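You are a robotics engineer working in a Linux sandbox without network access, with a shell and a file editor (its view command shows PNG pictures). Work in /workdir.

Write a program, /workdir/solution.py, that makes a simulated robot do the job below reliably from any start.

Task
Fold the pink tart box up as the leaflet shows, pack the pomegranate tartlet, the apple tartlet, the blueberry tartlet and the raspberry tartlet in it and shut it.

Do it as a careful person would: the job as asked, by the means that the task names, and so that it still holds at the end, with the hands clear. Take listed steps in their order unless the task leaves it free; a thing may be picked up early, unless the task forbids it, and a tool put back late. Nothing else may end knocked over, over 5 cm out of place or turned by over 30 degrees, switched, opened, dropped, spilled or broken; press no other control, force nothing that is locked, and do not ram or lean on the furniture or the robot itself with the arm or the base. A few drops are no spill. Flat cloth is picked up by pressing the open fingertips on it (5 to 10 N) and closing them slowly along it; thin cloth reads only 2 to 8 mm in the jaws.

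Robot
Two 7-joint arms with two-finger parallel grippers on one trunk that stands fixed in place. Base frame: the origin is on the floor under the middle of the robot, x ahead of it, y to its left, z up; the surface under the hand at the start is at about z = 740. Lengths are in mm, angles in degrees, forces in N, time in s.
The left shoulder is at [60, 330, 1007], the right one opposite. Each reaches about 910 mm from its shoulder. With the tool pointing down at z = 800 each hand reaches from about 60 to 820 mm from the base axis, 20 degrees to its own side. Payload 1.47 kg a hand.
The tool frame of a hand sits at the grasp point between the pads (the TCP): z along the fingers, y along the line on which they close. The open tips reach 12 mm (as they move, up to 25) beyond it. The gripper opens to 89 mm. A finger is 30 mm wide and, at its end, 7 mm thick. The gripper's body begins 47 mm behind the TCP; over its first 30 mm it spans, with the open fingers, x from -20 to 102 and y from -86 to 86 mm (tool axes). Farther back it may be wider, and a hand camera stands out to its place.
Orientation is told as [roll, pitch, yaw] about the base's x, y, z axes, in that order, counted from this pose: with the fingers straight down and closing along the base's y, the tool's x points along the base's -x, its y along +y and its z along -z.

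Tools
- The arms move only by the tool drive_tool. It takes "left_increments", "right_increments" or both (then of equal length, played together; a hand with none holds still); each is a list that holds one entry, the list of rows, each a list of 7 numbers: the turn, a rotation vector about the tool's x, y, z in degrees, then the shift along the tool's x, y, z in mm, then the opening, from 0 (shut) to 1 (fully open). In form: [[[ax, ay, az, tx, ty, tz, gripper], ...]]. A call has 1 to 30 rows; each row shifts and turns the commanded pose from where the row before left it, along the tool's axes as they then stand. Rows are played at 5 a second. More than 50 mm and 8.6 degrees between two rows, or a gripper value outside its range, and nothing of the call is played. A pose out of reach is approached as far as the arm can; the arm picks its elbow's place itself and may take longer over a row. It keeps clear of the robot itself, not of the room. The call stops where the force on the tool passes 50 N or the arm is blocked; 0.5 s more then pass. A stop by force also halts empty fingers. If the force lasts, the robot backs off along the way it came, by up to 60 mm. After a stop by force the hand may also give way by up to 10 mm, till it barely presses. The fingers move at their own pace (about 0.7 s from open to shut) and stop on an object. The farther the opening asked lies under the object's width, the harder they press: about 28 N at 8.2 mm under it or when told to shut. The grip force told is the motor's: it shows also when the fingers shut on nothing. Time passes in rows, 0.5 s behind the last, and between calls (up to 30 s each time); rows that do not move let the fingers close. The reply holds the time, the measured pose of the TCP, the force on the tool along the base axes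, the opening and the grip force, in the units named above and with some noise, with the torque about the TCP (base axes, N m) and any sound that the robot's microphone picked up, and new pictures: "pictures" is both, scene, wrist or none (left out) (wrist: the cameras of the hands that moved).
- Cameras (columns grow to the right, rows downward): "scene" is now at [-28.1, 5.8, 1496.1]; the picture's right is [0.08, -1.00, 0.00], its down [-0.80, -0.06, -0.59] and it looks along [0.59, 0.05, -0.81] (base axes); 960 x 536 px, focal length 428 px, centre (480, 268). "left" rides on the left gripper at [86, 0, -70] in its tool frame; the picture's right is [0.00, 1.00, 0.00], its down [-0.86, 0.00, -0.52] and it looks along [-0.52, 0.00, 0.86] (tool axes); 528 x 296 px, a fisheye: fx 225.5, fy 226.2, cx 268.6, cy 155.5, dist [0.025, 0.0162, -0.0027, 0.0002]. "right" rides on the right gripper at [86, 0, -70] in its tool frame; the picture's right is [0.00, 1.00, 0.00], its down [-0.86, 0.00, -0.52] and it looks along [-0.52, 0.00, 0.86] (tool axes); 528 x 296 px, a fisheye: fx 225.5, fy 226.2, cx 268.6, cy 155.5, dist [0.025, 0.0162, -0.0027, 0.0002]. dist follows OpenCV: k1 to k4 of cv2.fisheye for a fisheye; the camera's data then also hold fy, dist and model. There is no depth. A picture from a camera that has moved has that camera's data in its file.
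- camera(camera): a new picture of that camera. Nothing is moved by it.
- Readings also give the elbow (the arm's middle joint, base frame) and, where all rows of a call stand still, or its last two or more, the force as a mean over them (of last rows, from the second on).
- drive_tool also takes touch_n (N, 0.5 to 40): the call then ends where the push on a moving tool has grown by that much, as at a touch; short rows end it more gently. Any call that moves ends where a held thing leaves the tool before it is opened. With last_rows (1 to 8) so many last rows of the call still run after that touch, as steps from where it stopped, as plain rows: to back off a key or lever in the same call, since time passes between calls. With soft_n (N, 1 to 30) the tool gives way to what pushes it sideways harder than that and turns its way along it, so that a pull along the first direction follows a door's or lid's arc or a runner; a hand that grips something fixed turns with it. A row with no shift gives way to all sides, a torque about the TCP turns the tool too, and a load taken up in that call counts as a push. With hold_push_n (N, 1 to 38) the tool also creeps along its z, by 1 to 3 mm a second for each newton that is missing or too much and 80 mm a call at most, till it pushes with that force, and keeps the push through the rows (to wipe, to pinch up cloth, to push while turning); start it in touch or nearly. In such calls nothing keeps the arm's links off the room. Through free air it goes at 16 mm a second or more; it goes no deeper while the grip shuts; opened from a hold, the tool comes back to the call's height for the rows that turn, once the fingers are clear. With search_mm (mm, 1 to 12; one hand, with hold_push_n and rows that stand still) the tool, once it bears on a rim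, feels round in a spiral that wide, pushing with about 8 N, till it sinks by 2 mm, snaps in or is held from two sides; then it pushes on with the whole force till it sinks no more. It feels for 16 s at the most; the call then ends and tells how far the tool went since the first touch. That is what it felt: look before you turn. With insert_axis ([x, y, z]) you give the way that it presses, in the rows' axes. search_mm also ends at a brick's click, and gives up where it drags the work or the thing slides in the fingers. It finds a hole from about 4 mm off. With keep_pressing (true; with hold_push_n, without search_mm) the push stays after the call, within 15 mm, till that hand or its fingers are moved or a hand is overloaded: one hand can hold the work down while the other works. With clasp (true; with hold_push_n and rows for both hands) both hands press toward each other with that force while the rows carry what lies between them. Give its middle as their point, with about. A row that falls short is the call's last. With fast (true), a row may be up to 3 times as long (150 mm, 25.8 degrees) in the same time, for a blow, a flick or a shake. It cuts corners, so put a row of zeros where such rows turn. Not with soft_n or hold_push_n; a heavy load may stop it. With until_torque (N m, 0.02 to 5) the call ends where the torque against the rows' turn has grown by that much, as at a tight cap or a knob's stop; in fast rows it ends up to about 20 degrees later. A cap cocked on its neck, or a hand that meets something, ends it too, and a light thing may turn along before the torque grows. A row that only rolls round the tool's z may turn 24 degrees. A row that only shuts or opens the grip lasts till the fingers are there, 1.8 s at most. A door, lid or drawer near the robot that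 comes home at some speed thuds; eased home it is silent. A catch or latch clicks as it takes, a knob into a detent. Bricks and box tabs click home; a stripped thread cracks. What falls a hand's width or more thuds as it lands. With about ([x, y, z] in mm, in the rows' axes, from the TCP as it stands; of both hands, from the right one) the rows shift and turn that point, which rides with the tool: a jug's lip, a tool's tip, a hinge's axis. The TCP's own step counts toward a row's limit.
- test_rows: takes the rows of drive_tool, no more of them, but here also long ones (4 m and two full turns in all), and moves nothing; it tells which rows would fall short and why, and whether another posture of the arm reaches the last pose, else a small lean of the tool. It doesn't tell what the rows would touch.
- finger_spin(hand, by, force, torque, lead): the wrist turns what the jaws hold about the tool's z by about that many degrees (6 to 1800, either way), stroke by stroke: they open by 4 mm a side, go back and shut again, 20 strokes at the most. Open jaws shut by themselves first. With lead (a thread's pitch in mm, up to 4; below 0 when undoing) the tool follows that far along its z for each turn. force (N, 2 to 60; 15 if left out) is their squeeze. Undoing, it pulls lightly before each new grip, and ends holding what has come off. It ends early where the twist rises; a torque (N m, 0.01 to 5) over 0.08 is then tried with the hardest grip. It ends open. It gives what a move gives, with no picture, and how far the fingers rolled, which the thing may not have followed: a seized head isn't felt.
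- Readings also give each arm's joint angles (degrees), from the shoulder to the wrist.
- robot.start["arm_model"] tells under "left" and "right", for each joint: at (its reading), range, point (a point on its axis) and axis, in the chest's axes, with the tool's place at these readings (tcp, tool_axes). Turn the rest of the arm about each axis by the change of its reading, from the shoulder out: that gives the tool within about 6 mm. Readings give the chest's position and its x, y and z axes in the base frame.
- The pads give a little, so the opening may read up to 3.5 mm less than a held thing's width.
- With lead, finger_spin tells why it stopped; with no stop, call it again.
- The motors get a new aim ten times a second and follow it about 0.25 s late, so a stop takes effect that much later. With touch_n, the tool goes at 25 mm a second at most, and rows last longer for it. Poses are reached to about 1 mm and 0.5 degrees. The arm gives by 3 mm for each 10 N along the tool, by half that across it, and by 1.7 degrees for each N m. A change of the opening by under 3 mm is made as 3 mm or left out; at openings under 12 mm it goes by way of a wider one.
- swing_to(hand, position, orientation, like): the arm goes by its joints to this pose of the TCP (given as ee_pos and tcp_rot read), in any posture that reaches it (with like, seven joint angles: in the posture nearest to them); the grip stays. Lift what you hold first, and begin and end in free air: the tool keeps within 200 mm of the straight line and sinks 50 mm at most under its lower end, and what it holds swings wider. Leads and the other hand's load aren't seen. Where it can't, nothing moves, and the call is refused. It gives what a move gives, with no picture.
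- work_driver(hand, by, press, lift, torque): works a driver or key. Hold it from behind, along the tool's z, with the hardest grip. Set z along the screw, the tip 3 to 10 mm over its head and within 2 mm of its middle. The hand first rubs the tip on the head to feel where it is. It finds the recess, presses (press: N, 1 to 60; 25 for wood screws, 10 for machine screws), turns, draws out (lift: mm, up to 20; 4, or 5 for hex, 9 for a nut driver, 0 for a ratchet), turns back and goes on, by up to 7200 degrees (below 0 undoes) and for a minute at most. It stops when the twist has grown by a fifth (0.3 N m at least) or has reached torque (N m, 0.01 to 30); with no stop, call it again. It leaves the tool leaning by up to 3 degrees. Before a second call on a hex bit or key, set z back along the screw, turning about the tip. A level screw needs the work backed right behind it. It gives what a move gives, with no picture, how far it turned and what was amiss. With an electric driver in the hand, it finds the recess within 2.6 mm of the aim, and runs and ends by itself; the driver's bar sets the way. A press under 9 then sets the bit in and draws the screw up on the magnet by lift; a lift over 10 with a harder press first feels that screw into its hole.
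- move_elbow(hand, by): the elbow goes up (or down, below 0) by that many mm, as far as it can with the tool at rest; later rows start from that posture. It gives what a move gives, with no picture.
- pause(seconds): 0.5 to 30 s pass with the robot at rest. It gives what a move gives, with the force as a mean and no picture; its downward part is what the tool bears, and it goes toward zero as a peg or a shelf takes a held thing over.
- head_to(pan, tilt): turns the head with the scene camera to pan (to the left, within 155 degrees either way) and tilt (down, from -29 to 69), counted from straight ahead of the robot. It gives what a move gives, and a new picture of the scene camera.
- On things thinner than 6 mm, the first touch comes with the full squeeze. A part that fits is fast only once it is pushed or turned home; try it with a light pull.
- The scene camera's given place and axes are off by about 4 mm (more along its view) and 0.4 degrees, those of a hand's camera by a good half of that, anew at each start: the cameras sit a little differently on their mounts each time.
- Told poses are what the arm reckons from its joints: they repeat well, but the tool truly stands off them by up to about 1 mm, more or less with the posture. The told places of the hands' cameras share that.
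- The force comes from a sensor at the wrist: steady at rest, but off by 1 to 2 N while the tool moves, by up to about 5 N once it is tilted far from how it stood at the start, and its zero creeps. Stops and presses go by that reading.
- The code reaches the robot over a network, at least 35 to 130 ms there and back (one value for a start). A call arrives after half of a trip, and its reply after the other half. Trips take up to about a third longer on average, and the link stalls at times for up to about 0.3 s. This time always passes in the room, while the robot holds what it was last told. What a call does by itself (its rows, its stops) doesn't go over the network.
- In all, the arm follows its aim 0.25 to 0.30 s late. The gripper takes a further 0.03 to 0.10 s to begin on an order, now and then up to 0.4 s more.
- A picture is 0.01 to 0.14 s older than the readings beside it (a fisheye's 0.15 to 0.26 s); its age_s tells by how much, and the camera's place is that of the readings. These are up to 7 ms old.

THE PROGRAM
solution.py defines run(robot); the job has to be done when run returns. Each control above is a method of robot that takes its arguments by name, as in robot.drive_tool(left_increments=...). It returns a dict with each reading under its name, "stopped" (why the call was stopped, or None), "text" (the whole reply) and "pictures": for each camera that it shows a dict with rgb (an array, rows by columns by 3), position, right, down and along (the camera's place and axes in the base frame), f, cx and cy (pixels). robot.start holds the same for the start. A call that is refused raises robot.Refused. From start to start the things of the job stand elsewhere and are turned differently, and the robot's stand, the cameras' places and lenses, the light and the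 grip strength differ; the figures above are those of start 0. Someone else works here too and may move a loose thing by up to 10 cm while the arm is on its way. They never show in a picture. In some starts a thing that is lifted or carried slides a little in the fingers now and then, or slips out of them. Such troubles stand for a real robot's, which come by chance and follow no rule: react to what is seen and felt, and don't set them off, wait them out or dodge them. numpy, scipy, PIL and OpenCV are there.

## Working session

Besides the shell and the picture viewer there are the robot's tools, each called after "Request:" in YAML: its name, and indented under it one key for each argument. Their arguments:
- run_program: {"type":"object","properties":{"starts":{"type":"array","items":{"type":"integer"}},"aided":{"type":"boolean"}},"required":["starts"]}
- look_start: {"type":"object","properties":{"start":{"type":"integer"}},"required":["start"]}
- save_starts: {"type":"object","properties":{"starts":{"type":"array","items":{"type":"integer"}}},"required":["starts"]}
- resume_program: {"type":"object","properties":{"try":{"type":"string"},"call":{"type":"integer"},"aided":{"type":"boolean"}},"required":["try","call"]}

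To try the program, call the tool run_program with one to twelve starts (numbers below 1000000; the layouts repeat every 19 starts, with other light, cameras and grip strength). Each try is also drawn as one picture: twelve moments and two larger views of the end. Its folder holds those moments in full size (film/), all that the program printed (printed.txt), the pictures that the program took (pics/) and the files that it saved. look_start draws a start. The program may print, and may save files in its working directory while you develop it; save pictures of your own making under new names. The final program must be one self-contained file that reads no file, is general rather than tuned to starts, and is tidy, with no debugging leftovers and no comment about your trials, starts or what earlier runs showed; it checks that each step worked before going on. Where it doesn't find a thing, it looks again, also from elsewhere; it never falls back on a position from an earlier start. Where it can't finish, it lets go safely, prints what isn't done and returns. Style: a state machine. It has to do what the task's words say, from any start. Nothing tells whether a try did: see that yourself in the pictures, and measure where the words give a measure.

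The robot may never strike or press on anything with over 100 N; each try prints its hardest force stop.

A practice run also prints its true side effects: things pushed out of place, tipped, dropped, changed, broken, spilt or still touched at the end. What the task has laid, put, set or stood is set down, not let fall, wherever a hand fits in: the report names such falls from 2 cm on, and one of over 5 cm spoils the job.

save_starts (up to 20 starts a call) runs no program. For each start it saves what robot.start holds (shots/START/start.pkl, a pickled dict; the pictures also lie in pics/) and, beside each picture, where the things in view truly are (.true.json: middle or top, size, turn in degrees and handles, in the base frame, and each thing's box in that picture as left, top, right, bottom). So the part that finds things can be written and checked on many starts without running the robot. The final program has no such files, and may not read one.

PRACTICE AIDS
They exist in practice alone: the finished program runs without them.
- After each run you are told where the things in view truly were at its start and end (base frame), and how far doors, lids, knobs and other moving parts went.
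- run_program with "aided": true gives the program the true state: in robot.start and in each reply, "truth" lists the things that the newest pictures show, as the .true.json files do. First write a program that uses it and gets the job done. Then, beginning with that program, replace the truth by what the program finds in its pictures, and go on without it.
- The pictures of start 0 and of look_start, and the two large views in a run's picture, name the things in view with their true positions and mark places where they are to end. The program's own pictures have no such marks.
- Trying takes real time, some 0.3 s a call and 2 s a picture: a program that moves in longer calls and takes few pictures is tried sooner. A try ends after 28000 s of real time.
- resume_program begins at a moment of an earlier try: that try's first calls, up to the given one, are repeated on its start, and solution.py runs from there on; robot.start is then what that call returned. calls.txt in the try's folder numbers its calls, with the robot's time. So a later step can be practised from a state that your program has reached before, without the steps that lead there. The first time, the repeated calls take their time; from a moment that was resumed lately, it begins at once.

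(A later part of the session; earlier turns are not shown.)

View /workdir/v/all0.png

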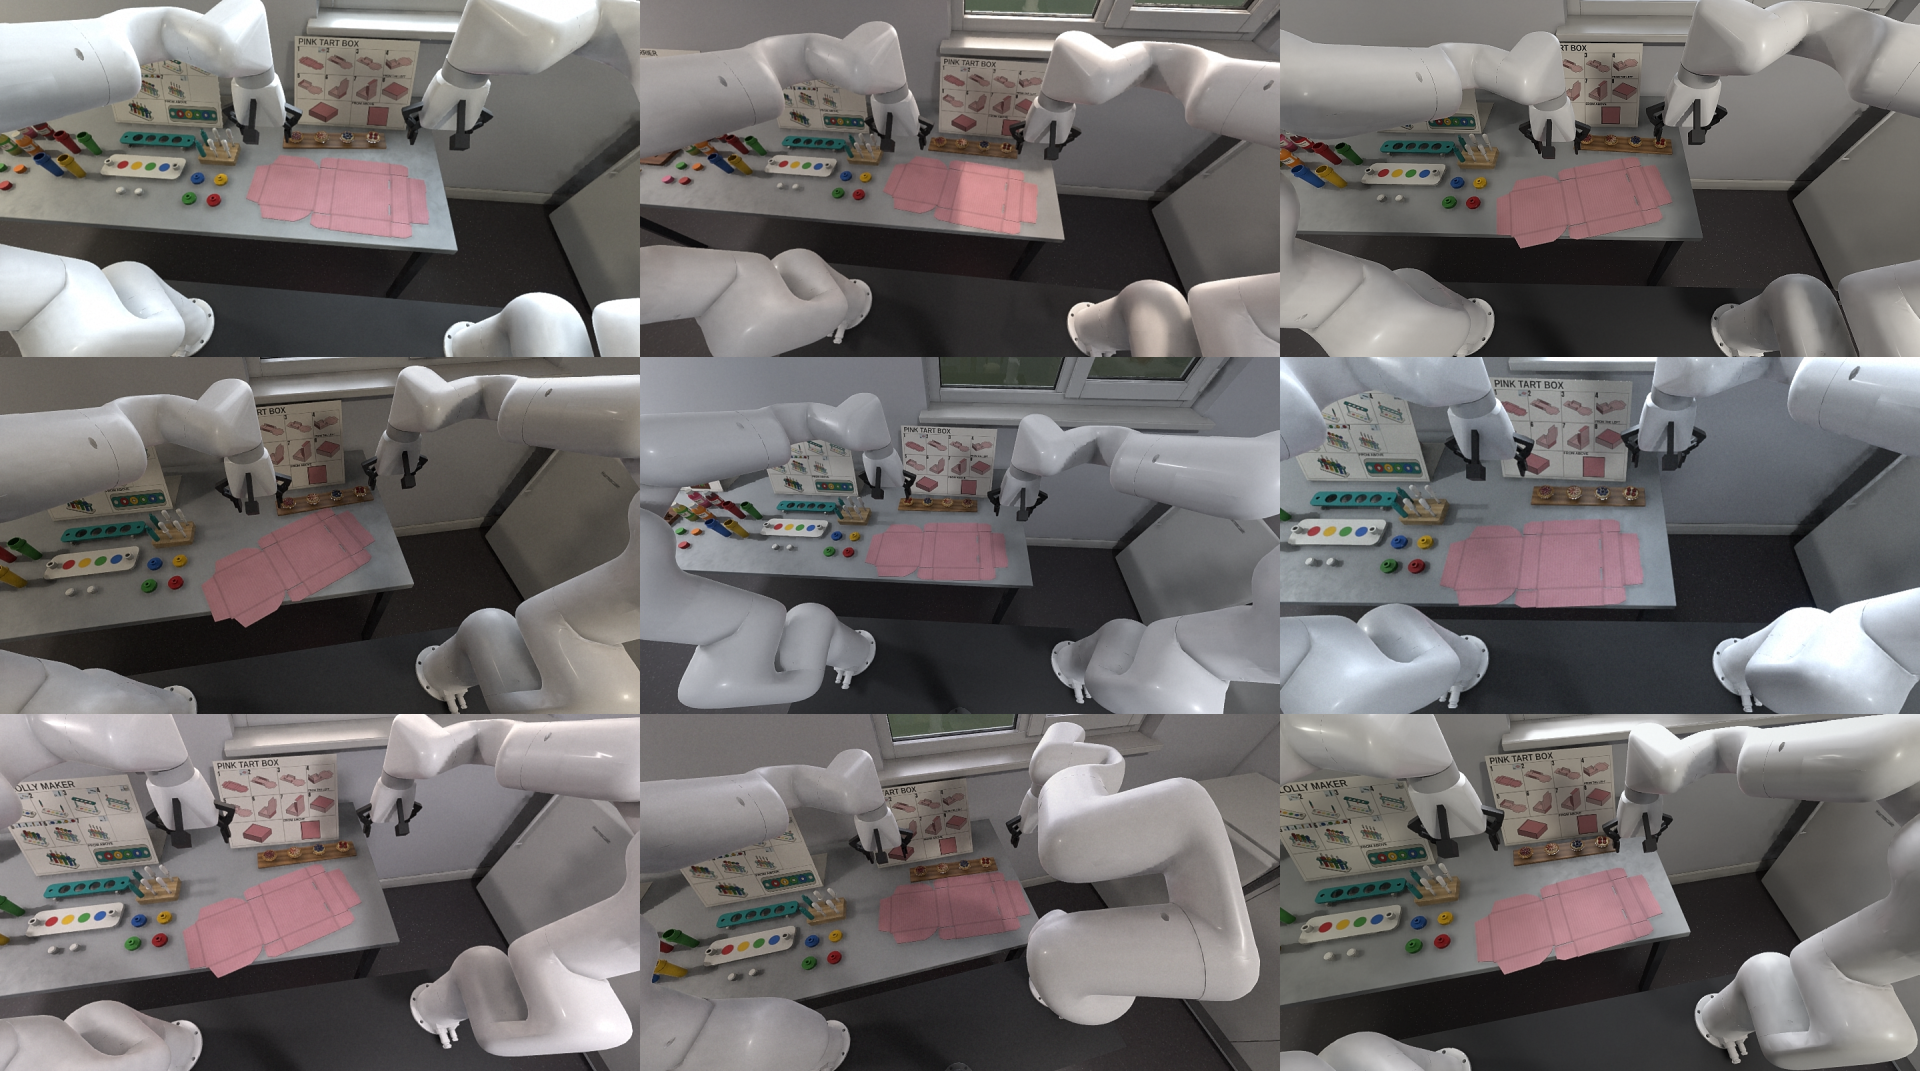

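View /workdir/v/leaf.png

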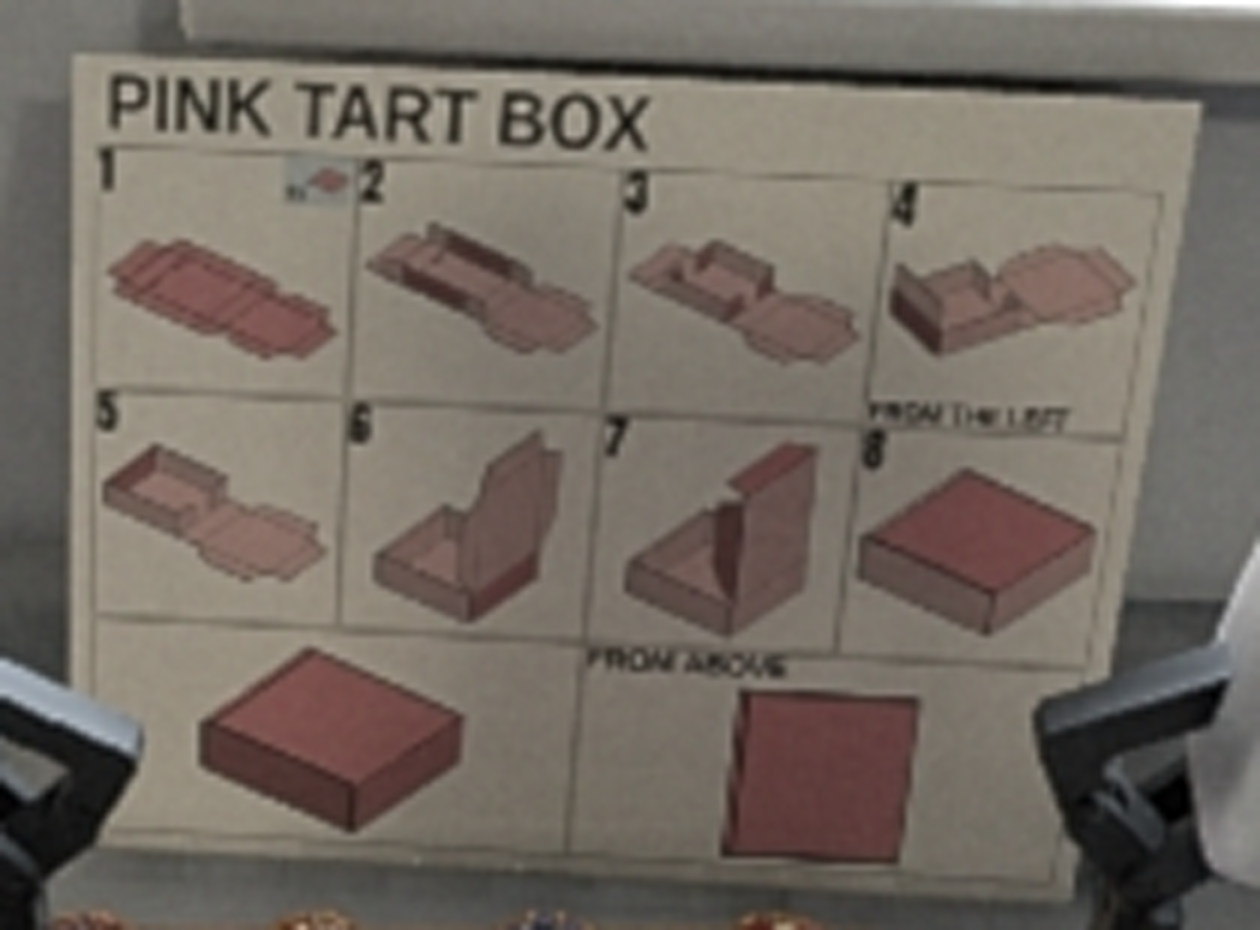

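View /workdir/v/all1.png

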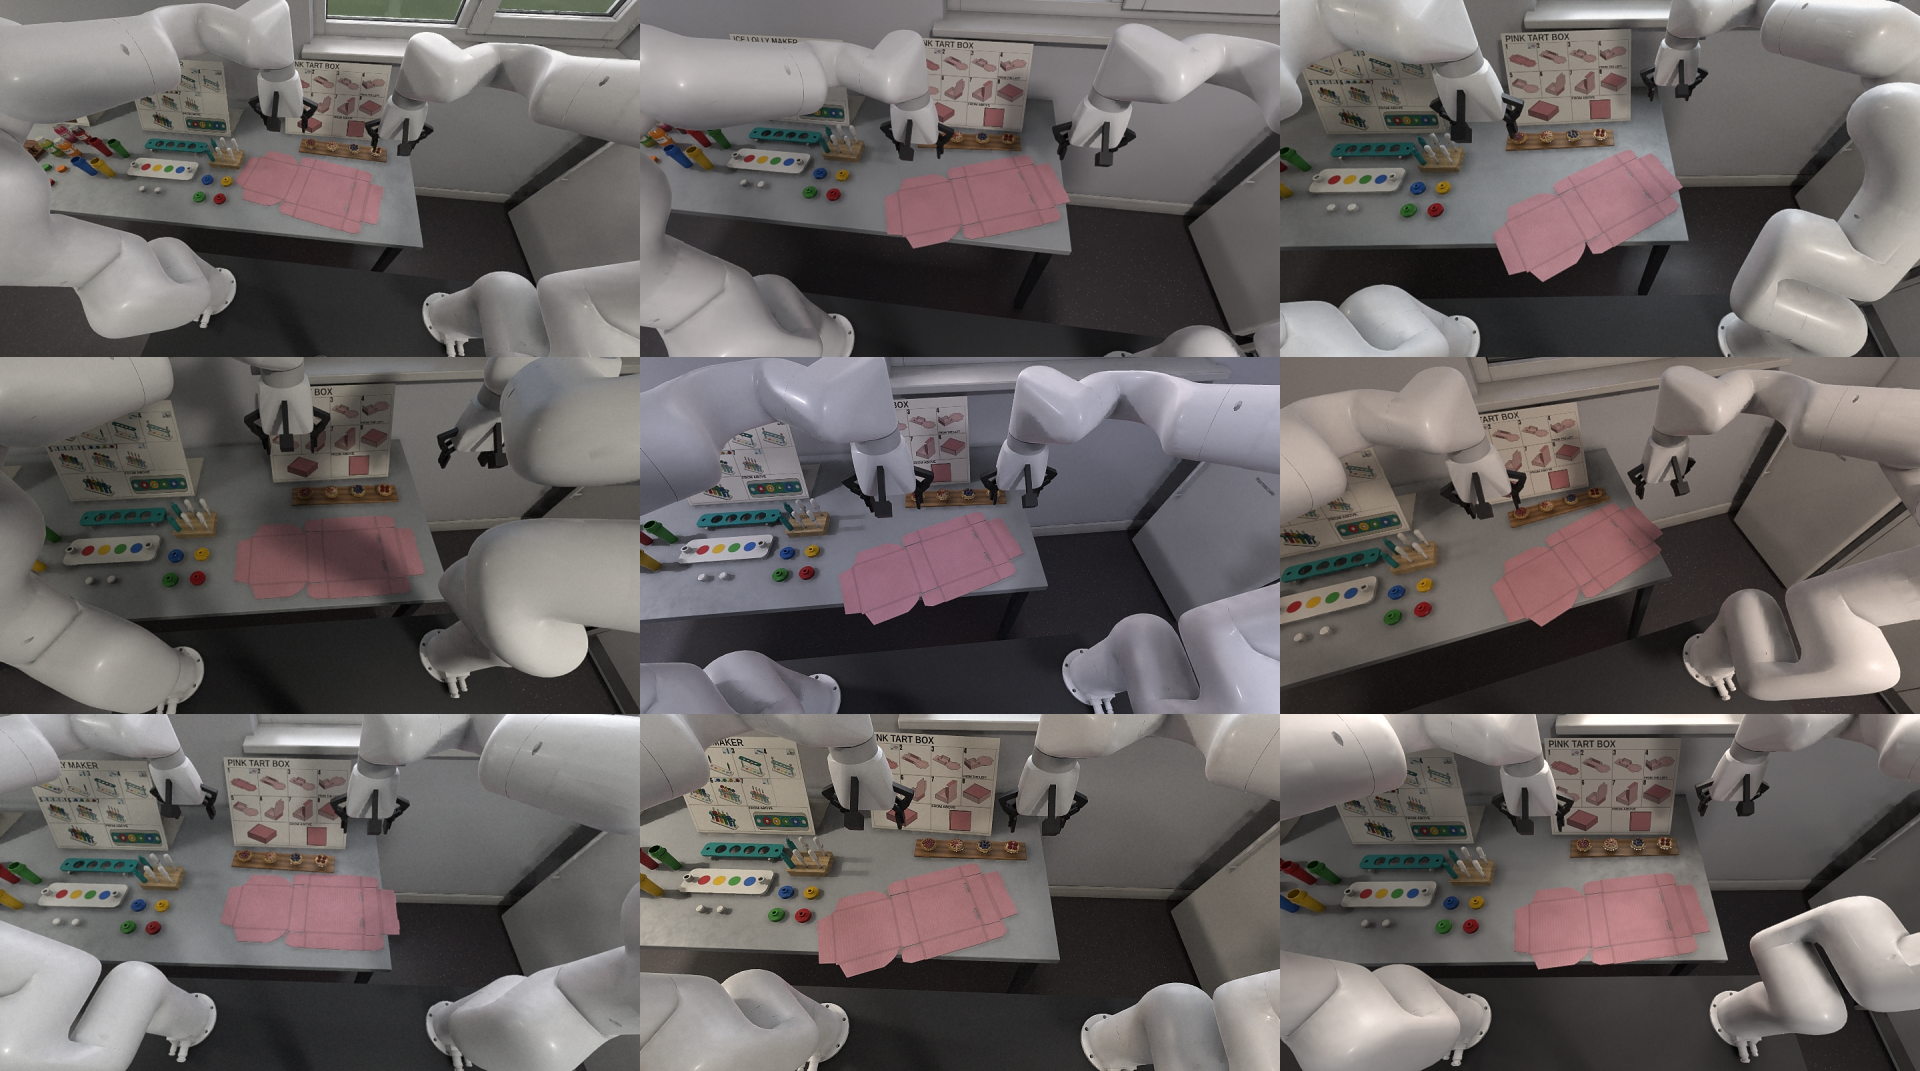

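```bash
cd /workdir; python3 -c "
import pickle, numpy as np
d=pickle.load(open('shots/0/start.pkl','rb'))
for k,v in d.items():
  if k=='pictures':
    for c,p in v.items(): print(c,{a:(b if a!='rgb' else b.shape) for a,b in p.items()})
  else: print(k,repr(v)[:3000])
for s in range(19):
  d=pickle.load(open(f'shots/{s}/start.pkl','rb'))
  print(s,d['left_ee_pos'],d['right_ee_pos'],d['chest position'],d['head pan, tilt'],d['pictures']['scene']['f'],d['pictures']['scene']['position'], d['left_joint angles'], d['right_joint angles'])
"; pip list 2>/dev/null
```

```text
stopped None
text 'clock: 0.0\nleft_ee_pos: [431.6, 167.4, 1025.6]\nleft_tcp_rot: [0.0, 0.0, 0.0]\nleft_ft_force: [0.0, 0.0, 0.0]\nleft_moment: [0.0, 0.0, 0.0]\nleft_opening: 88.9\nleft_finger_force: 0.0\nleft_joint angles: [39.4, -14.6, -14.1, 122.0, -3.7, 72.1, -153.1]\nleft_elbow: [49.0, 354.9, 1303.1]\nright_ee_pos: [415.3, -204.3, 1057.7]\nright_tcp_rot: [0.0, 0.0, 0.0]\nright_ft_force: [0.0, 0.0, 0.0]\nright_moment: [0.0, 0.0, 0.0]\nright_opening: 88.9\nright_finger_force: 0.0\nright_joint angles: [80.2, -32.4, -46.6, 120.8, -23.1, 83.3, -138.8]\nright_elbow: [76.2, -461.1, 1274.1]\nchest position: [-0.1, 0.1, 1007.2]\nchest axes: [[1.0, 0.0004, 0.0], [-0.0004, 1.0, 0.0], [0.0, 0.0, 1.0]]\nhead pan, tilt: [4.6, 53.8]'
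clock 0.0
left_ee_pos [431.6, 167.4, 1025.6]
left_tcp_rot [0.0, 0.0, 0.0]
left_ft_force [0.0, 0.0, 0.0]
left_moment [0.0, 0.0, 0.0]
left_opening 88.9
left_finger_force 0.0
left_joint angles [39.4, -14.6, -14.1, 122.0, -3.7, 72.1, -153.1]
left_elbow [49.0, 354.9, 1303.1]
right_ee_pos [415.3, -204.3, 1057.7]
right_tcp_rot [0.0, 0.0, 0.0]
right_ft_force [0.0, 0.0, 0.0]
right_moment [0.0, 0.0, 0.0]
right_opening 88.9
right_finger_force 0.0
right_joint angles [80.2, -32.4, -46.6, 120.8, -23.1, 83.3, -138.8]
right_elbow [76.2, -461.1, 1274.1]
chest position [-0.1, 0.1, 1007.2]
chest axes [[1.0, 0.0004, 0.0], [-0.0004, 1.0, 0.0], [0.0, 0.0, 1.0]]
head pan, tilt [4.6, 53.8]
scene {'position': array([ -28.1,    5.8, 1496.1]), 'right': array([ 0.0797, -0.9968,  0.    ]), 'down': array([-0.8042, -0.0643, -0.5908]), 'along': array([ 0.589 ,  0.0471, -0.8068]), 'f': 428.1, 'cx': 480.0, 'cy': 268.0, 'age_s': 0.022, 'rgb': (536, 960, 3)}
right {'position': array([ 330.6, -204.6, 1127.9]), 'right': array([-0.0014,  1.    , -0.0012]), 'down': array([0.8565, 0.0018, 0.5162]), 'along': array([ 5.162e-01, -3.000e-04, -8.565e-01]), 'f': 225.5, 'cx': 268.6, 'cy': 155.5, 'fy': 226.2, 'dist': array([ 0.025 ,  0.0162, -0.0027,  0.0002]), 'model': 'fisheye', 'age_s': 0.172, 'rgb': (296, 528, 3)}
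left {'position': array([ 346.2,  167.5, 1095.1]), 'right': array([-0.0017,  1.    , -0.0012]), 'down': array([0.8559, 0.0021, 0.5172]), 'along': array([ 5.172e-01, -2.000e-04, -8.559e-01]), 'f': 225.5, 'cx': 268.6, 'cy': 155.5, 'fy': 226.2, 'dist': array([ 0.025 ,  0.0162, -0.0027,  0.0002]), 'model': 'fisheye', 'age_s': 0.178, 'rgb': (296, 528, 3)}
arm_model {'left': {'at': [39.41, -14.55, -14.12, 122.01, -3.68, 72.09, -153.14], 'range': [[-175.0, 175.0], [-116.0, 118.0], [-175.0, 175.0], [-3.0, 181.0], [-175.0, 175.0], [-95.0, 178.0], [-175.0, 175.0]], 'point': [[60.0, 330.0, 0.0], [60.0, 330.0, 0.0], [3.1, 376.7, 283.6], [49.3, 355.4, 296.4], [363.6, 201.8, 265.0], [363.6, 201.8, 265.0], [431.5, 167.4, 168.1]], 'axis': [[0.0, 0.0, -1.0], [0.6349, 0.7726, 0.0], [0.1941, -0.1595, -0.9679], [0.4333, 0.8992, -0.0613], [-0.8492, 0.4301, 0.3065], [0.4517, 0.8922, -0.0003], [-0.0009, 0.0008, 1.0]], 'slides': [False, False, False, False, False, False, False], 'tcp': [431.6, 167.3, 18.3], 'tool_axes': [[-1.0, -0.0001, -0.0009], [-0.0001, 1.0, -0.0008], [0.0009, -0.0008, -1.0]]}, 'right': {'at': [80.16, -32.38, -46.63, 120.82, -23.11, 83.3, -138.77], 'range': [[-175.0, 175.0], [-116.0, 118.0], [-175.0, 175.0], [-3.0, 181.0], [-175.0, 175.0], [-95.0, 178.0], [-175.0, 175.0]], 'point': [[60.0, -330.0, 0.0], [60.0, -330.0, 0.0], [33.2, -484.6, 247.5], [76.0, -461.1, 266.8], [358.2, -254.3, 297.5], [358.2, -254.3, 297.5], [415.3, -204.3, 200.5]], 'axis': [[0.0, 0.0, 1.0], [-0.9853, 0.1709, 0.0], [-0.0915, -0.5276, 0.8446], [-0.5717, 0.7223, 0.3893], [0.7471, 0.6544, -0.117], [-0.6589, 0.7522, -0.0007], [0.0002, -0.0007, -1.0]], 'slides': [False, False, False, False, False, False, False], 'tcp': [415.4, -204.4, 50.7], 'tool_axes': [[-1.0, 0.0002, -0.0002], [0.0002, 1.0, -0.0007], [0.0002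, -0.0007, -1.0]]}}
0 [431.6, 167.4, 1025.6] [415.3, -204.3, 1057.7] [-0.1, 0.1, 1007.2] [4.6, 53.8] 428.1 [ -28.1    5.8 1496.1] [39.4, -14.6, -14.1, 122.0, -3.7, 72.1, -153.1] [80.2, -32.4, -46.6, 120.8, -23.1, 83.3, -138.8]
1 [417.3, 199.8, 1028.7] [435.6, -156.1, 1016.9] [-0.0, 0.1, 1007.0] [4.9, 54.0] 364.7 [ -28.3    6.3 1495.9] [38.4, -19.8, -15.8, 125.8, -5.5, 73.4, -154.9] [83.1, -20.8, -50.9, 121.2, -16.8, 73.1, -140.9]
2 [446.1, 121.8, 976.1] [429.6, -173.0, 1045.0] [-0.0, 0.0, 1007.0] [1.0, 54.1] 401.5 [-2.8300e+01  1.3000e+00  1.4958e+03] [31.4, -6.1, -2.8, 122.2, -0.6, 63.9, -151.3] [84.4, -26.3, -50.3, 119.0, -20.4, 79.1, -138.9]
3 [457.4, 72.5, 1002.3] [504.7, -279.7, 982.7] [0.0, 0.0, 1007.2] [-8.2, 53.2] 405.5 [ -28.1  -10.7 1496.9] [28.7, -0.5, 4.2, 111.6, 0.0, 68.8, -147.0] [85.1, -18.1, -72.0, 119.0, -18.6, 67.9, -158.7]
4 [486.7, 244.5, 1005.4] [441.5, -138.1, 989.8] [-0.0, -0.1, 1006.9] [3.2, 53.7] 329.1 [ -28.     4.2 1496.2] [78.8, -17.7, -60.7, 118.7, -16.3, 70.9, -155.4] [52.5, -9.8, -24.2, 122.8, -4.4, 66.2, -149.7]
5 [408.1, 217.9, 1037.0] [446.2, -123.7, 1026.8] [0.0, -0.0, 1007.0] [0.5, 59.2] 436.1 [-3.3700e+01  6.0000e-01  1.4895e+03] [37.5, -23.1, -16.4, 127.1, -6.6, 75.3, -156.0] [42.5, -8.1, -13.5, 115.7, -2.0, 72.2, -150.2]
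6 [425.3, 182.0, 1076.1] [492.7, -266.6, 980.9] [-0.1, 0.1, 1006.9] [-8.1, 55.8] 396.1 [ -30.7  -10.2 1493.6] [38.8, -17.0, -14.2, 115.8, -4.1, 80.6, -154.1] [82.4, -19.4, -67.3, 121.3, -19.3, 67.6, -156.1]
7 [484.3, 74.9, 991.7] [411.3, -341.2, 1030.3] [-0.1, -0.0, 1007.0] [-13.6, 55.6] 342.3 [ -31.9  -17.  1493.8] [11.4, 4.3, 20.3, 108.0, -1.6, 68.0, -147.7] [-60.6, -38.6, 44.7, 129.1, 26.4, 81.3, 152.8]
8 [429.6, 172.0, 1078.2] [473.2, -198.9, 971.6] [0.1, -0.1, 1006.9] [-10.8, 54.4] 423.9 [ -29.8  -13.8 1495.4] [39.2, -15.4, -13.8, 114.1, -3.6, 80.8, -153.5] [79.0, -13.5, -57.5, 123.5, -12.6, 64.4, -152.2]
9 [438.1, 149.0, 1059.5] [439.1, -144.1, 1009.5] [0.1, 0.1, 1007.0] [6.1, 54.7] 349.5 [ -29.3    7.8 1494.9] [40.4, -12.1, -13.2, 114.2, -2.9, 77.6, -152.0] [83.4, -17.8, -51.3, 120.8, -14.6, 71.1, -141.8]
10 [468.1, 170.9, 972.3] [473.6, -215.1, 998.8] [0.1, 0.2, 1007.0] [7.0, 51.2] 442.1 [ -25.9    9.3 1499.5] [40.5, -6.3, -18.5, 122.6, -2.4, 63.5, -156.9] [100.9, -37.3, -69.2, 119.0, -35.2, 78.6, -135.6]
11 [407.7, 219.2, 1066.9] [625.4, -198.0, 979.2] [-0.0, 0.0, 1007.0] [-0.6, 54.0] 443.5 [-2.8100e+01 -8.0000e-01  1.4959e+03] [37.0, -23.1, -15.6, 122.3, -6.1, 80.2, -156.3] [-24.0, 28.8, 48.5, 86.4, -22.0, 74.7, -153.3]
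12 [462.5, 23.4, 1080.4] [445.0, -382.1, 1030.6] [0.1, -0.1, 1007.1] [-3.9, 57.7] 415.1 [ -32.3   -4.7 1491.2] [24.2, 5.6, 14.0, 91.9, -1.4, 82.6, -141.7] [-66.4, -28.6, 48.1, 123.4, 21.3, 77.4, 153.1]
13 [379.6, 94.0, 1063.7] [427.8, -176.6, 1007.2] [-0.0, -0.0, 1007.0] [-5.5, 54.3] 413.2 [ -28.9   -7.1 1495.4] [43.1, -15.9, -5.7, 117.4, -1.5, 78.5, -142.1] [82.1, -25.7, -50.9, 125.1, -20.6, 72.9, -139.5]
14 [455.0, 85.5, 1034.0] [434.9, -312.5, 996.7] [-0.1, 0.1, 1007.3] [-16.9, 53.0] 416.5 [ -30.4  -21.7 1497.1] [28.8, -2.8, 2.9, 109.0, 0.1, 73.8, -148.3] [70.0, -37.8, -54.4, 129.6, -30.8, 76.7, -150.0]
15 [543.8, 363.0, 998.4] [453.2, -96.2, 1046.6] [-0.0, 0.1, 1007.0] [1.3, 56.6] 399.1 [ -31.     1.5 1492.5] [96.8, -28.6, -87.0, 108.2, -29.6, 75.4, -161.5] [30.5, -4.2, 0.2, 108.6, 0.0, 75.7, -149.2]
16 [420.4, 193.2, 1064.9] [441.6, -138.8, 1043.1] [-0.1, -0.0, 1007.0] [2.3, 56.5] 441.9 [ -30.8    2.9 1492.7] [38.4, -18.9, -14.8, 119.2, -4.7, 79.1, -154.7] [83.4, -17.0, -49.9, 115.1, -13.3, 76.3, -142.1]
17 [441.7, 138.0, 1018.2] [520.5, -312.6, 987.5] [-0.0, -0.0, 1007.1] [-0.8, 58.9] 416.8 [-3.3500e+01 -9.0000e-01  1.4897e+03] [40.3, -10.0, -12.6, 118.9, -2.3, 70.7, -151.4] [-84.2, 32.9, 100.9, 114.4, -33.5, 75.4, -151.8]
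18 [433.3, 162.7, 1014.4] [413.2, -208.2, 1026.7] [0.1, -0.0, 1006.8] [-10.5, 57.2] 321.4 [ -32.7  -12.9 1491.8] [39.5, -13.6, -13.9, 122.9, -3.4, 70.3, -152.9] [79.2, -33.4, -47.8, 126.2, -24.6, 78.8, -138.4]
```

```bash
mkdir -p /workdir/dev; cd /workdir; cat > dev/lib.py <<'EOF'
import numpy as np, cv2, json, pickle
from scipy.spatial.transform import Rotation as Rot, Slerp
np.set_printoptions(precision=1, suppress=True, linewidth=200)
R0 = np.diag([-1., 1., -1.])
def rpy(r=0, p=0, y=0): return Rot.from_euler('xyz', [r, p, y], degrees=True).as_matrix() @ R0
def to_rpy(R): return Rot.from_matrix(R @ R0.T).as_euler('xyz', degrees=True)
def rot(axis, deg):
    a = np.array({'x': (1, 0, 0), 'y': (0, 1, 0), 'z': (0, 0, 1)}[axis] if isinstance(axis, str) else axis, float)
    return Rot.from_rotvec(a / np.linalg.norm(a) * np.radians(deg)).as_matrix()
def V(*a): return np.array(a, float)

class Rig:
    def __init__(s, robot):
        s.r = robot; s.last = robot.start; s.cmd = {}; s.grip = {}
        s.truth = {}
        s.note(robot.start)
        for h in ('left', 'right'):
            s.cmd[h] = s.pose(h); s.grip[h] = float(np.clip(s.last[h + '_opening'] / 88.9, 0, 1))
    def note(s, rep):
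        s.last = {**s.last, **rep}
        t = rep.get('truth')
        if t:
            for x in (t['things'] if isinstance(t, dict) else t): s.truth[x['name']] = x
        return rep
    def pose(s, h): return np.array(s.last[h + '_ee_pos'], float), rpy(*s.last[h + '_tcp_rot'])
    def force(s, h): return np.array(s.last[h + '_ft_force'], float)
    def sync(s, h): s.cmd[h] = s.pose(h)
    def path(s, h, way, step=40., turn=8.):
        """way: list of (p,R,grip) -> list of (p,R,grip) rows"""
        p, R = s.cmd[h]; g = s.grip[h]; out = []
        for w in way:
            q = p if w[0] is None else np.array(w[0], float); Q = R if w[1] is None else w[1]
            g2 = g if len(w) < 3 or w[2] is None else w[2]
            rv = Rot.from_matrix(R.T @ Q).as_rotvec()
            n = max(1, int(np.ceil(max(np.linalg.norm(q - p) / step, np.degrees(np.linalg.norm(rv)) / turn) - 1e-6)))
            for i in range(1, n + 1):
                out.append((p + (q - p) * i / n, R @ Rot.from_rotvec(rv * i / n).as_matrix(), g2))
            p, R, g = q, Q, g2
        return out
    def rows(s, h, poses):
        p, R = s.cmd[h]; rows = []
        for q, Q, g in poses:
            rows.append([*np.degrees(Rot.from_matrix(R.T @ Q).as_rotvec()), *(R.T @ (q - p)), g]); p, R = q, Q
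        return [[float(v) for v in r] for r in rows]
    def play(s, paths, pictures=None, quiet=False, **kw):
        n = max(len(p) for p in paths.values())
        paths = {h: p + [p[-1]] * (n - len(p)) for h, p in paths.items()}
        for k in range(0, n, 30):
            a = {h + '_increments': [s.rows(h, p[k:k + 30])] for h, p in paths.items()}
            if pictures and k + 30 >= n: a['pictures'] = pictures
            rep = s.note(s.r.drive_tool(**a, **kw))
            for h, p in paths.items():
                q, Q, g = p[k:k + 30][-1]; s.cmd[h] = (q, Q); s.grip[h] = g
            if not quiet:
                for h in paths: print('  ', h[0], 't=%.1f' % rep['clock'], 'at', s.pose(h)[0], to_rpy(s.pose(h)[1]), 'err', s.pose(h)[0] - s.cmd[h][0], 'F', s.force(h), 'o', rep[h + '_opening'], rep[h + '_finger_force'], rep['stopped'] or '', [l for l in rep['text'].split('\n') if 'sound' in l or 'hear' in l] or '')
            if rep['stopped'] or kw.get('hold_push_n') or kw.get('soft_n'):
                for h in paths: s.sync(h)
            if rep['stopped']: break
        return rep
    def go(s, h, p=None, R=None, g=None, step=40., turn=8., **kw):
        return s.play({h: s.path(h, [(p, R, g)], step, turn)}, **kw)
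    def via(s, h, way, step=40., turn=8., **kw):
        return s.play({h: s.path(h, way, step, turn)}, **kw)
    def both(s, lw, rw, step=40., turn=8., **kw):
        return s.play({'left': s.path('left', lw, step, turn), 'right': s.path('right', rw, step, turn)}, **kw)
    def cam(s, c): return s.note(s.r.camera(camera=c))['pictures'][c]
    def angles(s, tag=''):
        print(tag, {k[14:]: t['now'] for k, t in s.truth.items() if 'now' in t and 'tart box' in k}, 'BOX', {k: s.truth['pink tart box'].get(k) for k in ('centre', 'yaw', 'tilt')})

CAM_POS = V(86, 0, -70)
CAM_AXES = np.array([[0, 1, 0], [-.857, 0, -.516], [-.516, 0, .857]]).T
def look_pose(eye, target, down):
    a = np.array(target, float) - eye; a /= np.linalg.norm(a)
    d = np.array(down, float) - a * (a @ down); d /= np.linalg.norm(d)
    C = np.column_stack([np.cross(d, a), d, a])
    R = Rot.from_matrix(C @ CAM_AXES.T).as_matrix()
    return eye - R @ CAM_POS, R
def project(c, P):
    P = np.asarray(P, float) - c['position']
    x, y, z = P @ np.array(c['right']), P @ np.array(c['down']), P @ np.array(c['along'])
    if 'dist' not in c: return np.stack([c['cx'] + c['f'] * x / z, c['cy'] + c['f'] * y / z], -1)
    r = np.hypot(x, y) + 1e-9; t = np.arctan2(r, z); k = c['dist']
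    td = t * (1 + k[0] * t**2 + k[1] * t**4 + k[2] * t**6 + k[3] * t**8)
    return np.stack([c['cx'] + c['f'] * td * x / r, c['cy'] + c['fy'] * td * y / r], -1)
def ray(c, uv):
    uv = np.asarray(uv, float)
    x = (uv[..., 0] - c['cx']) / c['f']; y = (uv[..., 1] - c['cy']) / c.get('fy', c['f']); z = np.ones_like(x)
    if 'dist' in c:
        td = np.hypot(x, y) + 1e-9; t = td.copy(); k = c['dist']
        for _ in range(12): t = td / (1 + k[0] * t**2 + k[1] * t**4 + k[2] * t**6 + k[3] * t**8)
        x, y, z = np.sin(t) * x / td, np.sin(t) * y / td, np.cos(t)
    d = x[..., None] * np.array(c['right']) + y[..., None] * np.array(c['down']) + z[..., None] * np.array(c['along'])
    return d / np.linalg.norm(d, axis=-1, keepdims=True)
def on_plane(c, uv, z):
    d = ray(c, uv); p = np.array(c['position'])
    return p + d * ((z - p[2]) / d[..., 2])[..., None]
def load(path):
    c = json.load(open(path.replace('.png', '.json'))); c = {k: np.array(v) if isinstance(v, list) else v for k, v in c.items()}
    c['rgb'] = cv2.imread(path)[..., ::-1].copy(); return c
def ortho(c, origin, ex, ey, w, h, res=1.):
    u, v = np.meshgrid(np.arange(int(w / res)) * res, np.arange(int(h / res)) * res)
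    uv = project(c, origin + u[..., None] * ex + v[..., None] * ey).astype(np.float32)
    return cv2.remap(c['rgb'], uv[..., 0], uv[..., 1], cv2.INTER_CUBIC)
EOF
cat > dev/mk.sh <<'EOF'
#!/bin/bash
# concatenates the library and an experiment into solution.py
cd /workdir; cat dev/lib.py "$@" > solution.py; python3 -m py_compile solution.py
EOF
chmod +x dev/mk.sh
python3 -c "
import sys; sys.path.insert(0,'dev')
from lib import *
c=load('shots/0/pics/000_scene.png')
for uv in [(440,186),(610,194),(686,378),(0,322),(425,222),(575,222),(640,170)]: print(uv,on_plane(c,uv,740))
"
cat > dev/e1.py <<'EOF'
def run(robot):
    g = Rig(robot)
    print(robot.start.keys()); print(robot.start.get('truth'))
    g.go('left', V(300, 400, 1050), rpy())
    for y in (130, 0, -130):
        p, R = look_pose(V(640, y, 1010), V(860, y, 870), V(0, 0, -1))
        g.go('right', p, R, pictures='wrist')
    g.go('right', V(480, -200, 1000), rpy(0, 0, 0))
    for x, y in ((473, -200), (473, -40), (480, 150)):
        p, R = look_pose(V(x, y, 960), V(x, y, 740), V(1, 0, 0))
        rep = g.go('right', p, R, pictures='both')
    print(rep['text'])
    for t in g.truth.values(): print(t)
EOF
dev/mk.sh dev/e1.py
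```

```text
(440, 186) [773.7 172.1 740. ]
(610, 194) [ 779.  -256.5  740. ]
(686, 378) [ 303.7 -348.4  740. ]
(0, 322) [313.5 998.1 740. ]
(425, 222) [648.5 191.  740. ]
(575, 222) [ 676.9 -164.3  740. ]
(640, 170) [ 875.9 -344.   740. ]
```

Request:
run_program:
  starts: [0]
  aided: true

```text
start 0: the program ran to its end; ended at 14 s after 8 calls; force stops 0; side effects: none; picture: runs/002_start0/film.png
truly, at the start (base frame, mm): pink tart box middle [473.0, -86.0, 741.0], turned -3.0 degrees; pomegranate tartlet middle [685.0, 151.0, 761.0], turned -86.0 degrees; pink tart box inside top [473.0, -84.0, 743.0], turned -3.0 degrees; apple tartlet middle [692.0, 59.0, 761.0], turned -46.0 degrees; blueberry tartlet middle [699.0, -32.0, 761.0], turned -6.0 degrees; raspberry tartlet middle [706.0, -124.0, 761.0], turned 34.0 degrees; pink tart box left lid wing middle [383.0, 152.0, 741.0], turned to 0.0 degrees (shut 90.0, open 0.0); pink tart box lid middle [485.0, 143.0, 741.0], turned to 0.0 degrees (shut 90.0, open 0.0); pink tart box lid flap middle [491.0, 251.0, 741.0], turned to 0.0 degrees (shut 90.0, open 0.0); pink tart box back wall middle [479.0, 31.0, 741.0], turned to -0.0 degrees (shut 90.0, open 0.0); pink tart box left back ear middle [367.0, 37.0, 741.0], turned to 0.0 degrees (shut 90.0, open 0.0); lolly stick middle [570.0, 360.0, 795.0], turned -90.0 degrees; pink tart box front wall middle [466.0, -203.0, 741.0], turned to -0.0 degrees (shut 90.0, open 0.0); pink tart box wall top middle [465.0, -232.0, 741.0], turned to -0.0 degrees (shut 90.0, open 0.0); pink tart box left front ear middle [354.0, -197.0, 741.0], turned to -0.0 degrees (shut 90.0, open 0.0); pink tart box right lid wing middle [587.0, 141.0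, 741.0], turned to 0.0 degrees (shut 90.0, open 0.0)
truly, at the end (base frame, mm): pink tart box middle [473.0, -86.0, 741.0], turned -3.0 degrees; pomegranate tartlet middle [685.0, 151.0, 761.0], turned -86.0 degrees; pink tart box inside top [473.0, -84.0, 743.0], turned -3.0 degrees; apple tartlet middle [692.0, 59.0, 761.0], turned -46.0 degrees; blueberry tartlet middle [699.0, -32.0, 761.0], turned -6.0 degrees; raspberry tartlet middle [706.0, -124.0, 761.0], turned 34.0 degrees; pink tart box left back ear middle [367.0, 37.0, 741.0], turned to 0.0 degrees (shut 90.0, open 0.0); pink tart box left side middle [361.0, -80.0, 741.0], turned to 0.0 degrees (shut 90.0, open 0.0); pink tart box back wall middle [479.0, 31.0, 741.0], turned to -0.0 degrees (shut 90.0, open 0.0); pink tart box left lid wing middle [383.0, 152.0, 741.0], turned to 0.0 degrees (shut 90.0, open 0.0); pink tart box left front ear middle [354.0, -197.0, 741.0], turned to -0.0 degrees (shut 90.0, open 0.0); pink tart box lid middle [485.0, 143.0, 741.0], turned to 0.0 degrees (shut 90.0, open 0.0); pink tart box front wall middle [466.0, -203.0, 741.0], turned to -0.0 degrees (shut 90.0, open 0.0); pink tart box right back ear middle [591.0, 25.0, 741.0], turned to 0.0 degrees (shut 90.0, open 0.0); pink tart box right side middle [585.0, -92.0, 741.0], turned to 0.0 degrees (shut 90.0, open 0.0); pink tart box wall top middle [465.0, -232.0, 741.0], turned to -0.0 degrees (shut 90.0, open 0.0)
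truly, parts that move: pink tart box left lid wing turns from 90 (shut) to 0 (open) degrees: 0 at the start, 0 to 0 on the way, 0 at the end; pink tart box lid turns from 90 (shut) to 0 (open) degrees: 0 at the start, 0 to 0 on the way, 0 at the end; pink tart box lid flap turns from 90 (shut) to 0 (open) degrees: 0 at the start, 0 to 0 on the way, 0 at the end; pink tart box back wall turns from 90 (shut) to 0 (open) degrees: -0 at the start, -0 to -0 on the way, -0 at the end; pink tart box left back ear turns from 90 (shut) to 0 (open) degrees: 0 at the start, 0 to 0 on the way, 0 at the end; pink tart box front wall turns from 90 (shut) to 0 (open) degrees: -0 at the start, -0 to -0 on the way, -0 at the end; pink tart box wall top turns from 90 (shut) to 0 (open) degrees: -0 at the start, -0 to -0 on the way, -0 at the end; pink tart box left front ear turns from 90 (shut) to 0 (open) degrees: -0 at the start, -0 to -0 on the way, -0 at the end
', 'axis': [-1.0, 0.05, 0.0], 'pivot': [468.0, -177.0, 741.0], 'now': -0.0, 'shut_open': [90.0, 0.0]}
{'name': 'pink tart box wall top', 'centre': [465.0, -232.0, 741.0], 'moves': 'turns', 'axis': [-1.0, 0.05, 0.0], 'pivot': [465.0, -228.0, 741.0], 'now': -0.0, 'shut_open': [90.0, 0.0]}
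{'name': 'pink tart box left front ear', 'centre': [354.0, -197.0, 741.0], 'handles': [[363.0, -220.0, 741.0]], 'moves': 'turns', 'axis': [-1.0, 0.05, 0.0], 'pivot': [355.0, -168.0, 741.0], 'now': -0.0, 'shut_open': [90.0, 0.0]}
{'name': 'pink tart box right lid wing', 'centre': [587.0, 141.0, 741.0], 'handles': [[603.0, 152.0, 741.0]], 'moves': 'turns', 'axis': [-0.05, -1.0, 0.0], 'pivot': [567.0, 139.0, 741.0], 'now': 0.0, 'shut_open': [90.0, 0.0]}
{'name': 'red mould lid', 'centre': [410.0, 372.0, 750.0], 'size': [42.0, 41.0, 20.0], 'yaw': -90.0, 'tilt': 0, 'foot_top_z': [740.0, 760.0]}
{'name': 'green mould lid', 'centre': [410.0, 450.0, 750.0], 'size': [42.0, 41.0, 20.0], 'yaw': -90.0, 'tilt': 0, 'foot_top_z': [740.0, 760.0]}
{'name': 'pink tart box inner wall', 'centre': [463.0, -260.0, 741.0], 'handles': [[462.0, -277.0, 741.0]], 'moves': 'turns', 'axis': [-1.0, 0.05, 0.0], 'pivot': [464.0, -235.0, 741.0], 'now': 0.0, 'shut_open': [90.0, 0.0]}
{'name': 'pink tart box left side', 'centre': [361.0, -80.0, 741.0], 'moves': 'turns', 'axis': [0.05, 1.0, 0.0], 'pivot': [386.0, -81.0, 741.0], 'now': 0.0, 'shut_open': [90.0, 0.0]}
{'name': 'yellow mould lid', 'centre': [488.0, 372.0, 750.0], 'size': [42.0, 41.0, 20.0], 'yaw': -90.0, 'tilt': 0, 'foot_top_z': [740.0, 760.0]}
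{'name': 'pink tart box right front ear', 'centre': [578.0, -209.0, 741.0], 'handles': [[573.0, -231.0, 741.0]], 'moves': 'turns', 'axis': [-1.0, 0.05, 0.0], 'pivot': [580.0, -180.0, 741.0], 'now': -0.0, 'shut_open': [90.0, 0.0]}
{'name': 'blue mould lid', 'centre': [488.0, 450.0, 750.0], 'size': [42.0, 41.0, 20.0], 'yaw': -90.0, 'tilt': 0, 'foot_top_z': [740.0, 760.0]}
{'name': 'pink tart box right side', 'centre': [585.0, -92.0, 741.0], 'moves': 'turns', 'axis': [-0.05, -1.0, 0.0], 'pivot': [559.0, -90.0, 741.0], 'now': 0.0, 'shut_open': [90.0, 0.0]}
{'name': 'pink tart box right back ear', 'centre': [591.0, 25.0, 741.0], 'handles': [[588.0, 47.0, 741.0]], 'moves': 'turns', 'axis': [1.0, -0.05, 0.0], 'pivot': [590.0, -4.0, 741.0], 'now': 0.0, 'shut_open': [90.0, 0.0]}
{'name': 'tart board', 'centre': [695.0, 13.0, 744.0], 'size': [370.0, 76.0, 8.0], 'yaw': -86.0, 'tilt': 0, 'foot_top_z': [740.0, 748.0]}
```

```bash
cd /workdir; ls runs/002_start0 runs/002_start0/*/; cat runs/002_start0/calls.txt | cut -c1-300; cat runs/002_start0/printed.txt | cut -c1-400 | head -40
python3 -c "
import cv2, numpy as np, glob
f=sorted(glob.glob('runs/002_start0/pics/*right.png'))
print(f)
ims=[cv2.resize(cv2.imread(x),None,fx=1.8,fy=1.8,interpolation=cv2.INTER_CUBIC) for x in f[-6:]]
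ims=[cv2.rotate(i,cv2.ROTATE_180) for i in ims]
cv2.imwrite('v/a.png',np.vstack([np.hstack([ims[r],ims[r+3]]) for r in range(3)]))
"
```

```text
runs/002_start0:
calls.txt
film
film.png
pics
printed.txt
solution.py

runs/002_start0/film/:
00_0s.png
01_5s.png
02_5s.png
03_11s.png
04_11s.png
05_12s.png
06_12s.png
07_13s.png
08_13s.png
09_14s.png
10_14s.png
11_14s.png

runs/002_start0/pics/:
000_left.json
000_left.png
000_right.json
000_right.png
000_scene.json
000_scene.png
002_right.json
002_right.png
004_right.json
004_right.png
005_right.json
005_right.png
008_right.json
008_right.png
008_scene.json
008_scene.png
009_right.json
009_right.png
009_scene.json
009_scene.png
010_right.json
010_right.png
010_scene.json
010_scene.png
1 2.2 s drive_tool
2 5.4 s drive_tool
3 7.0 s drive_tool
4 8.5 s drive_tool
5 10.9 s drive_tool
6 12.2 s drive_tool
7 13.0 s drive_tool
8 13.9 s drive_tool
dict_keys(['stopped', 'text', 'clock', 'left_ee_pos', 'left_tcp_rot', 'left_ft_force', 'left_moment', 'left_opening', 'left_finger_force', 'left_joint angles', 'left_elbow', 'right_ee_pos', 'right_tcp_rot', 'right_ft_force', 'right_moment', 'right_opening', 'right_finger_force', 'right_joint angles', 'right_elbow', 'chest position', 'chest axes', 'head pan, tilt', 'truth', 'pictures', 'arm_model']
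[{'name': 'pink tart box', 'centre': [473.0, -86.0, 741.0], 'size': [173.0, 183.0, 3.0], 'yaw': -3.0, 'tilt': 0, 'foot_top_z': [740.0, 743.0]}, {'name': 'pomegranate tartlet', 'centre': [685.0, 151.0, 761.0], 'size': [54.0, 54.0, 27.0], 'yaw': -86.0, 'tilt': 0, 'foot_top_z': [748.0, 775.0]}, {'name': 'pink tart box inside', 'top': [473.0, -84.0, 743.0], 'size': [146.0, 146.0], 'yaw': -3.0}, {'name
   l t=2.2 at [ 299.6  400.1 1049. ] [-0.1 -0.1  0.1] err [-0.4  0.1 -1. ] F [-0.1 -0.5 -0.7] o 88.9 0.0  
   r t=5.4 at [556.9 -43.6 992.3] [-52.2  28.   54.3] err [-150.9 -173.6   70. ] F [-0.3  0.8  0.1] o 88.9 0.0  
   r t=7.0 at [463.8 -36.4 901.2] [-52.3  28.1  54.3] err [-244.   -36.4  -21.1] F [-0.1  0.6  0. ] o 88.9 0.1  
   r t=8.5 at [371.2 -30.1 810.4] [-52.5  28.1  54.2] err [-336.6   99.9 -111.9] F [ 0.   0.8 -0.1] o 88.9 0.0  
   r t=10.9 at [302.7  10.2 849.2] [-75.9  68.7  82.6] err [-177.3  210.2 -150.8] F [ 0.4  1.  -0.9] o 88.9 0.1  
   r t=12.2 at [373.6 -10.6 826.7] [-116.4   67.1   39. ] err [-137.   189.4  -29. ] F [ 0.4  0.9 -1. ] o 88.9 0.1  
   r t=13.0 at [372.4 -13.5 825.6] [-116.2   67.1   39.3] err [-138.2   26.5  -30.1] F [ 0.4  1.1 -1.2] o 88.9 0.2  
   r t=13.9 at [372.4 -13.4 825.6] [-116.2   67.1   39.3] err [-145.2 -163.4  -30.1] F [ 0.5  1.1 -1.1] o 88.9 0.2  
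clock: 13.9
left_ee_pos: [299.7, 399.5, 1049.3]
left_tcp_rot: [0.0, -0.1, 0.0]
left_ft_force: [0.3, -0.4, -0.1]
left_moment: [0.06, 0.04, 0.0]
left_opening: 88.9
left_finger_force: 0.0
left_joint angles: [37.4, -58.6, -31.4, 139.0, -26.5, 94.8, -162.6]
left_elbow: [-103.1, 489.1, 1197.9]
right_ee_pos: [372.4, -13.4, 825.6]
right_tcp_rot: [-116.2, 67.1, 39.3]
right_ft_force: [0.5, 1.1, -1.1]
right_moment: [0.02, -0.14, -0.14]
right_opening: 88.9
right_finger_force: 0.2
right_joint angles: [41.7, 59.9, 41.1, 116.4, -98.7, 133.9, -173.5]
right_elbow: [241.0, -123.1, 1120.0]
right hand out of reach, approached as far as the arm can: row 1 (row 1: the arm would meet the robot's body; short by 38.0 mm and 0.0 degrees)
right joints allow a turn about the tool's z of: [350.0, 0.0]
chest position: [-0.1, 0.1, 1007.2]
chest axes: [[1.0, 0.0, 0.0], [0.0, 1.0, 0.0], [0.0, 0.0, 1.0]]
head pan, tilt: [4.6, 53.8]
{'name': 'pink tart box', 'centre': [473.0, -86.0, 741.0], 'size': [173.0, 183.0, 3.0], 'yaw': -3.0, 'tilt': 0, 'foot_top_z': [740.0, 743.0]}
{'name': 'pomegranate tartlet', 'centre': [685.0, 151.0, 761.0], 'size': [54.0, 54.0, 27.0], 'yaw': -86.0, 'tilt': 0, 'foot_top_z': [748.0, 775.0]}
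{'name': 'pink tart box inside', 'top': [473.0, -84.0, 743.0], 'size': [146.0, 146.0], 'yaw': -3.0}
{'name': 'apple tartlet', 'centre': [692.0, 59.0, 761.0], 'size': [54.0, 54.0, 27.0], 'yaw': -46.0, 'tilt': 0, 'foot_top_z': [748.0, 775.0]}
{'name': 'blueberry tartlet', 'centre': [699.0, -32.0, 761.0], 'size': [54.0, 54.0, 27.0], 'yaw': -6.0, 'tilt': 0, 'foot_top_z': [748.0, 775.0]}
{'name': 'raspberry tartlet', 'centre': [706.0, -124.0, 761.0], 'size': [54.0, 54.0, 27.0], 'yaw': 34.0, 'tilt': 0, 'foot_top_z': [748.0, 775.0]}
{'name': 'pink tart box left lid wing', 'centre': [383.0, 152.0, 741.0], 'handles': [[369.0, 165.0, 741.0]], 'moves': 'turns', 'axis': [0.05, 1.0, 0.0], 'pivot': [403.0, 148.0, 741.0], 'now': 0.0, 'shut_open': [90.0, 0.0]}
{'name': 'pink tart box lid', 'centre': [485.0, 143.0, 741.0], 'moves': 'turns', 'axis': [1.0, -0.05, 0.0], 'pivot': [480.0, 57.0, 741.0], 'now': 0.0, 'shut_open': [90.0, 0.0]}
['runs/002_start0/pics/000_right.png', 'runs/002_start0/pics/002_right.png', 'runs/002_start0/pics/004_right.png', 'runs/002_start0/pics/005_right.png', 'runs/002_start0/pics/008_right.png', 'runs/002_start0/pics/009_right.png', 'runs/002_start0/pics/010_right.png']
```

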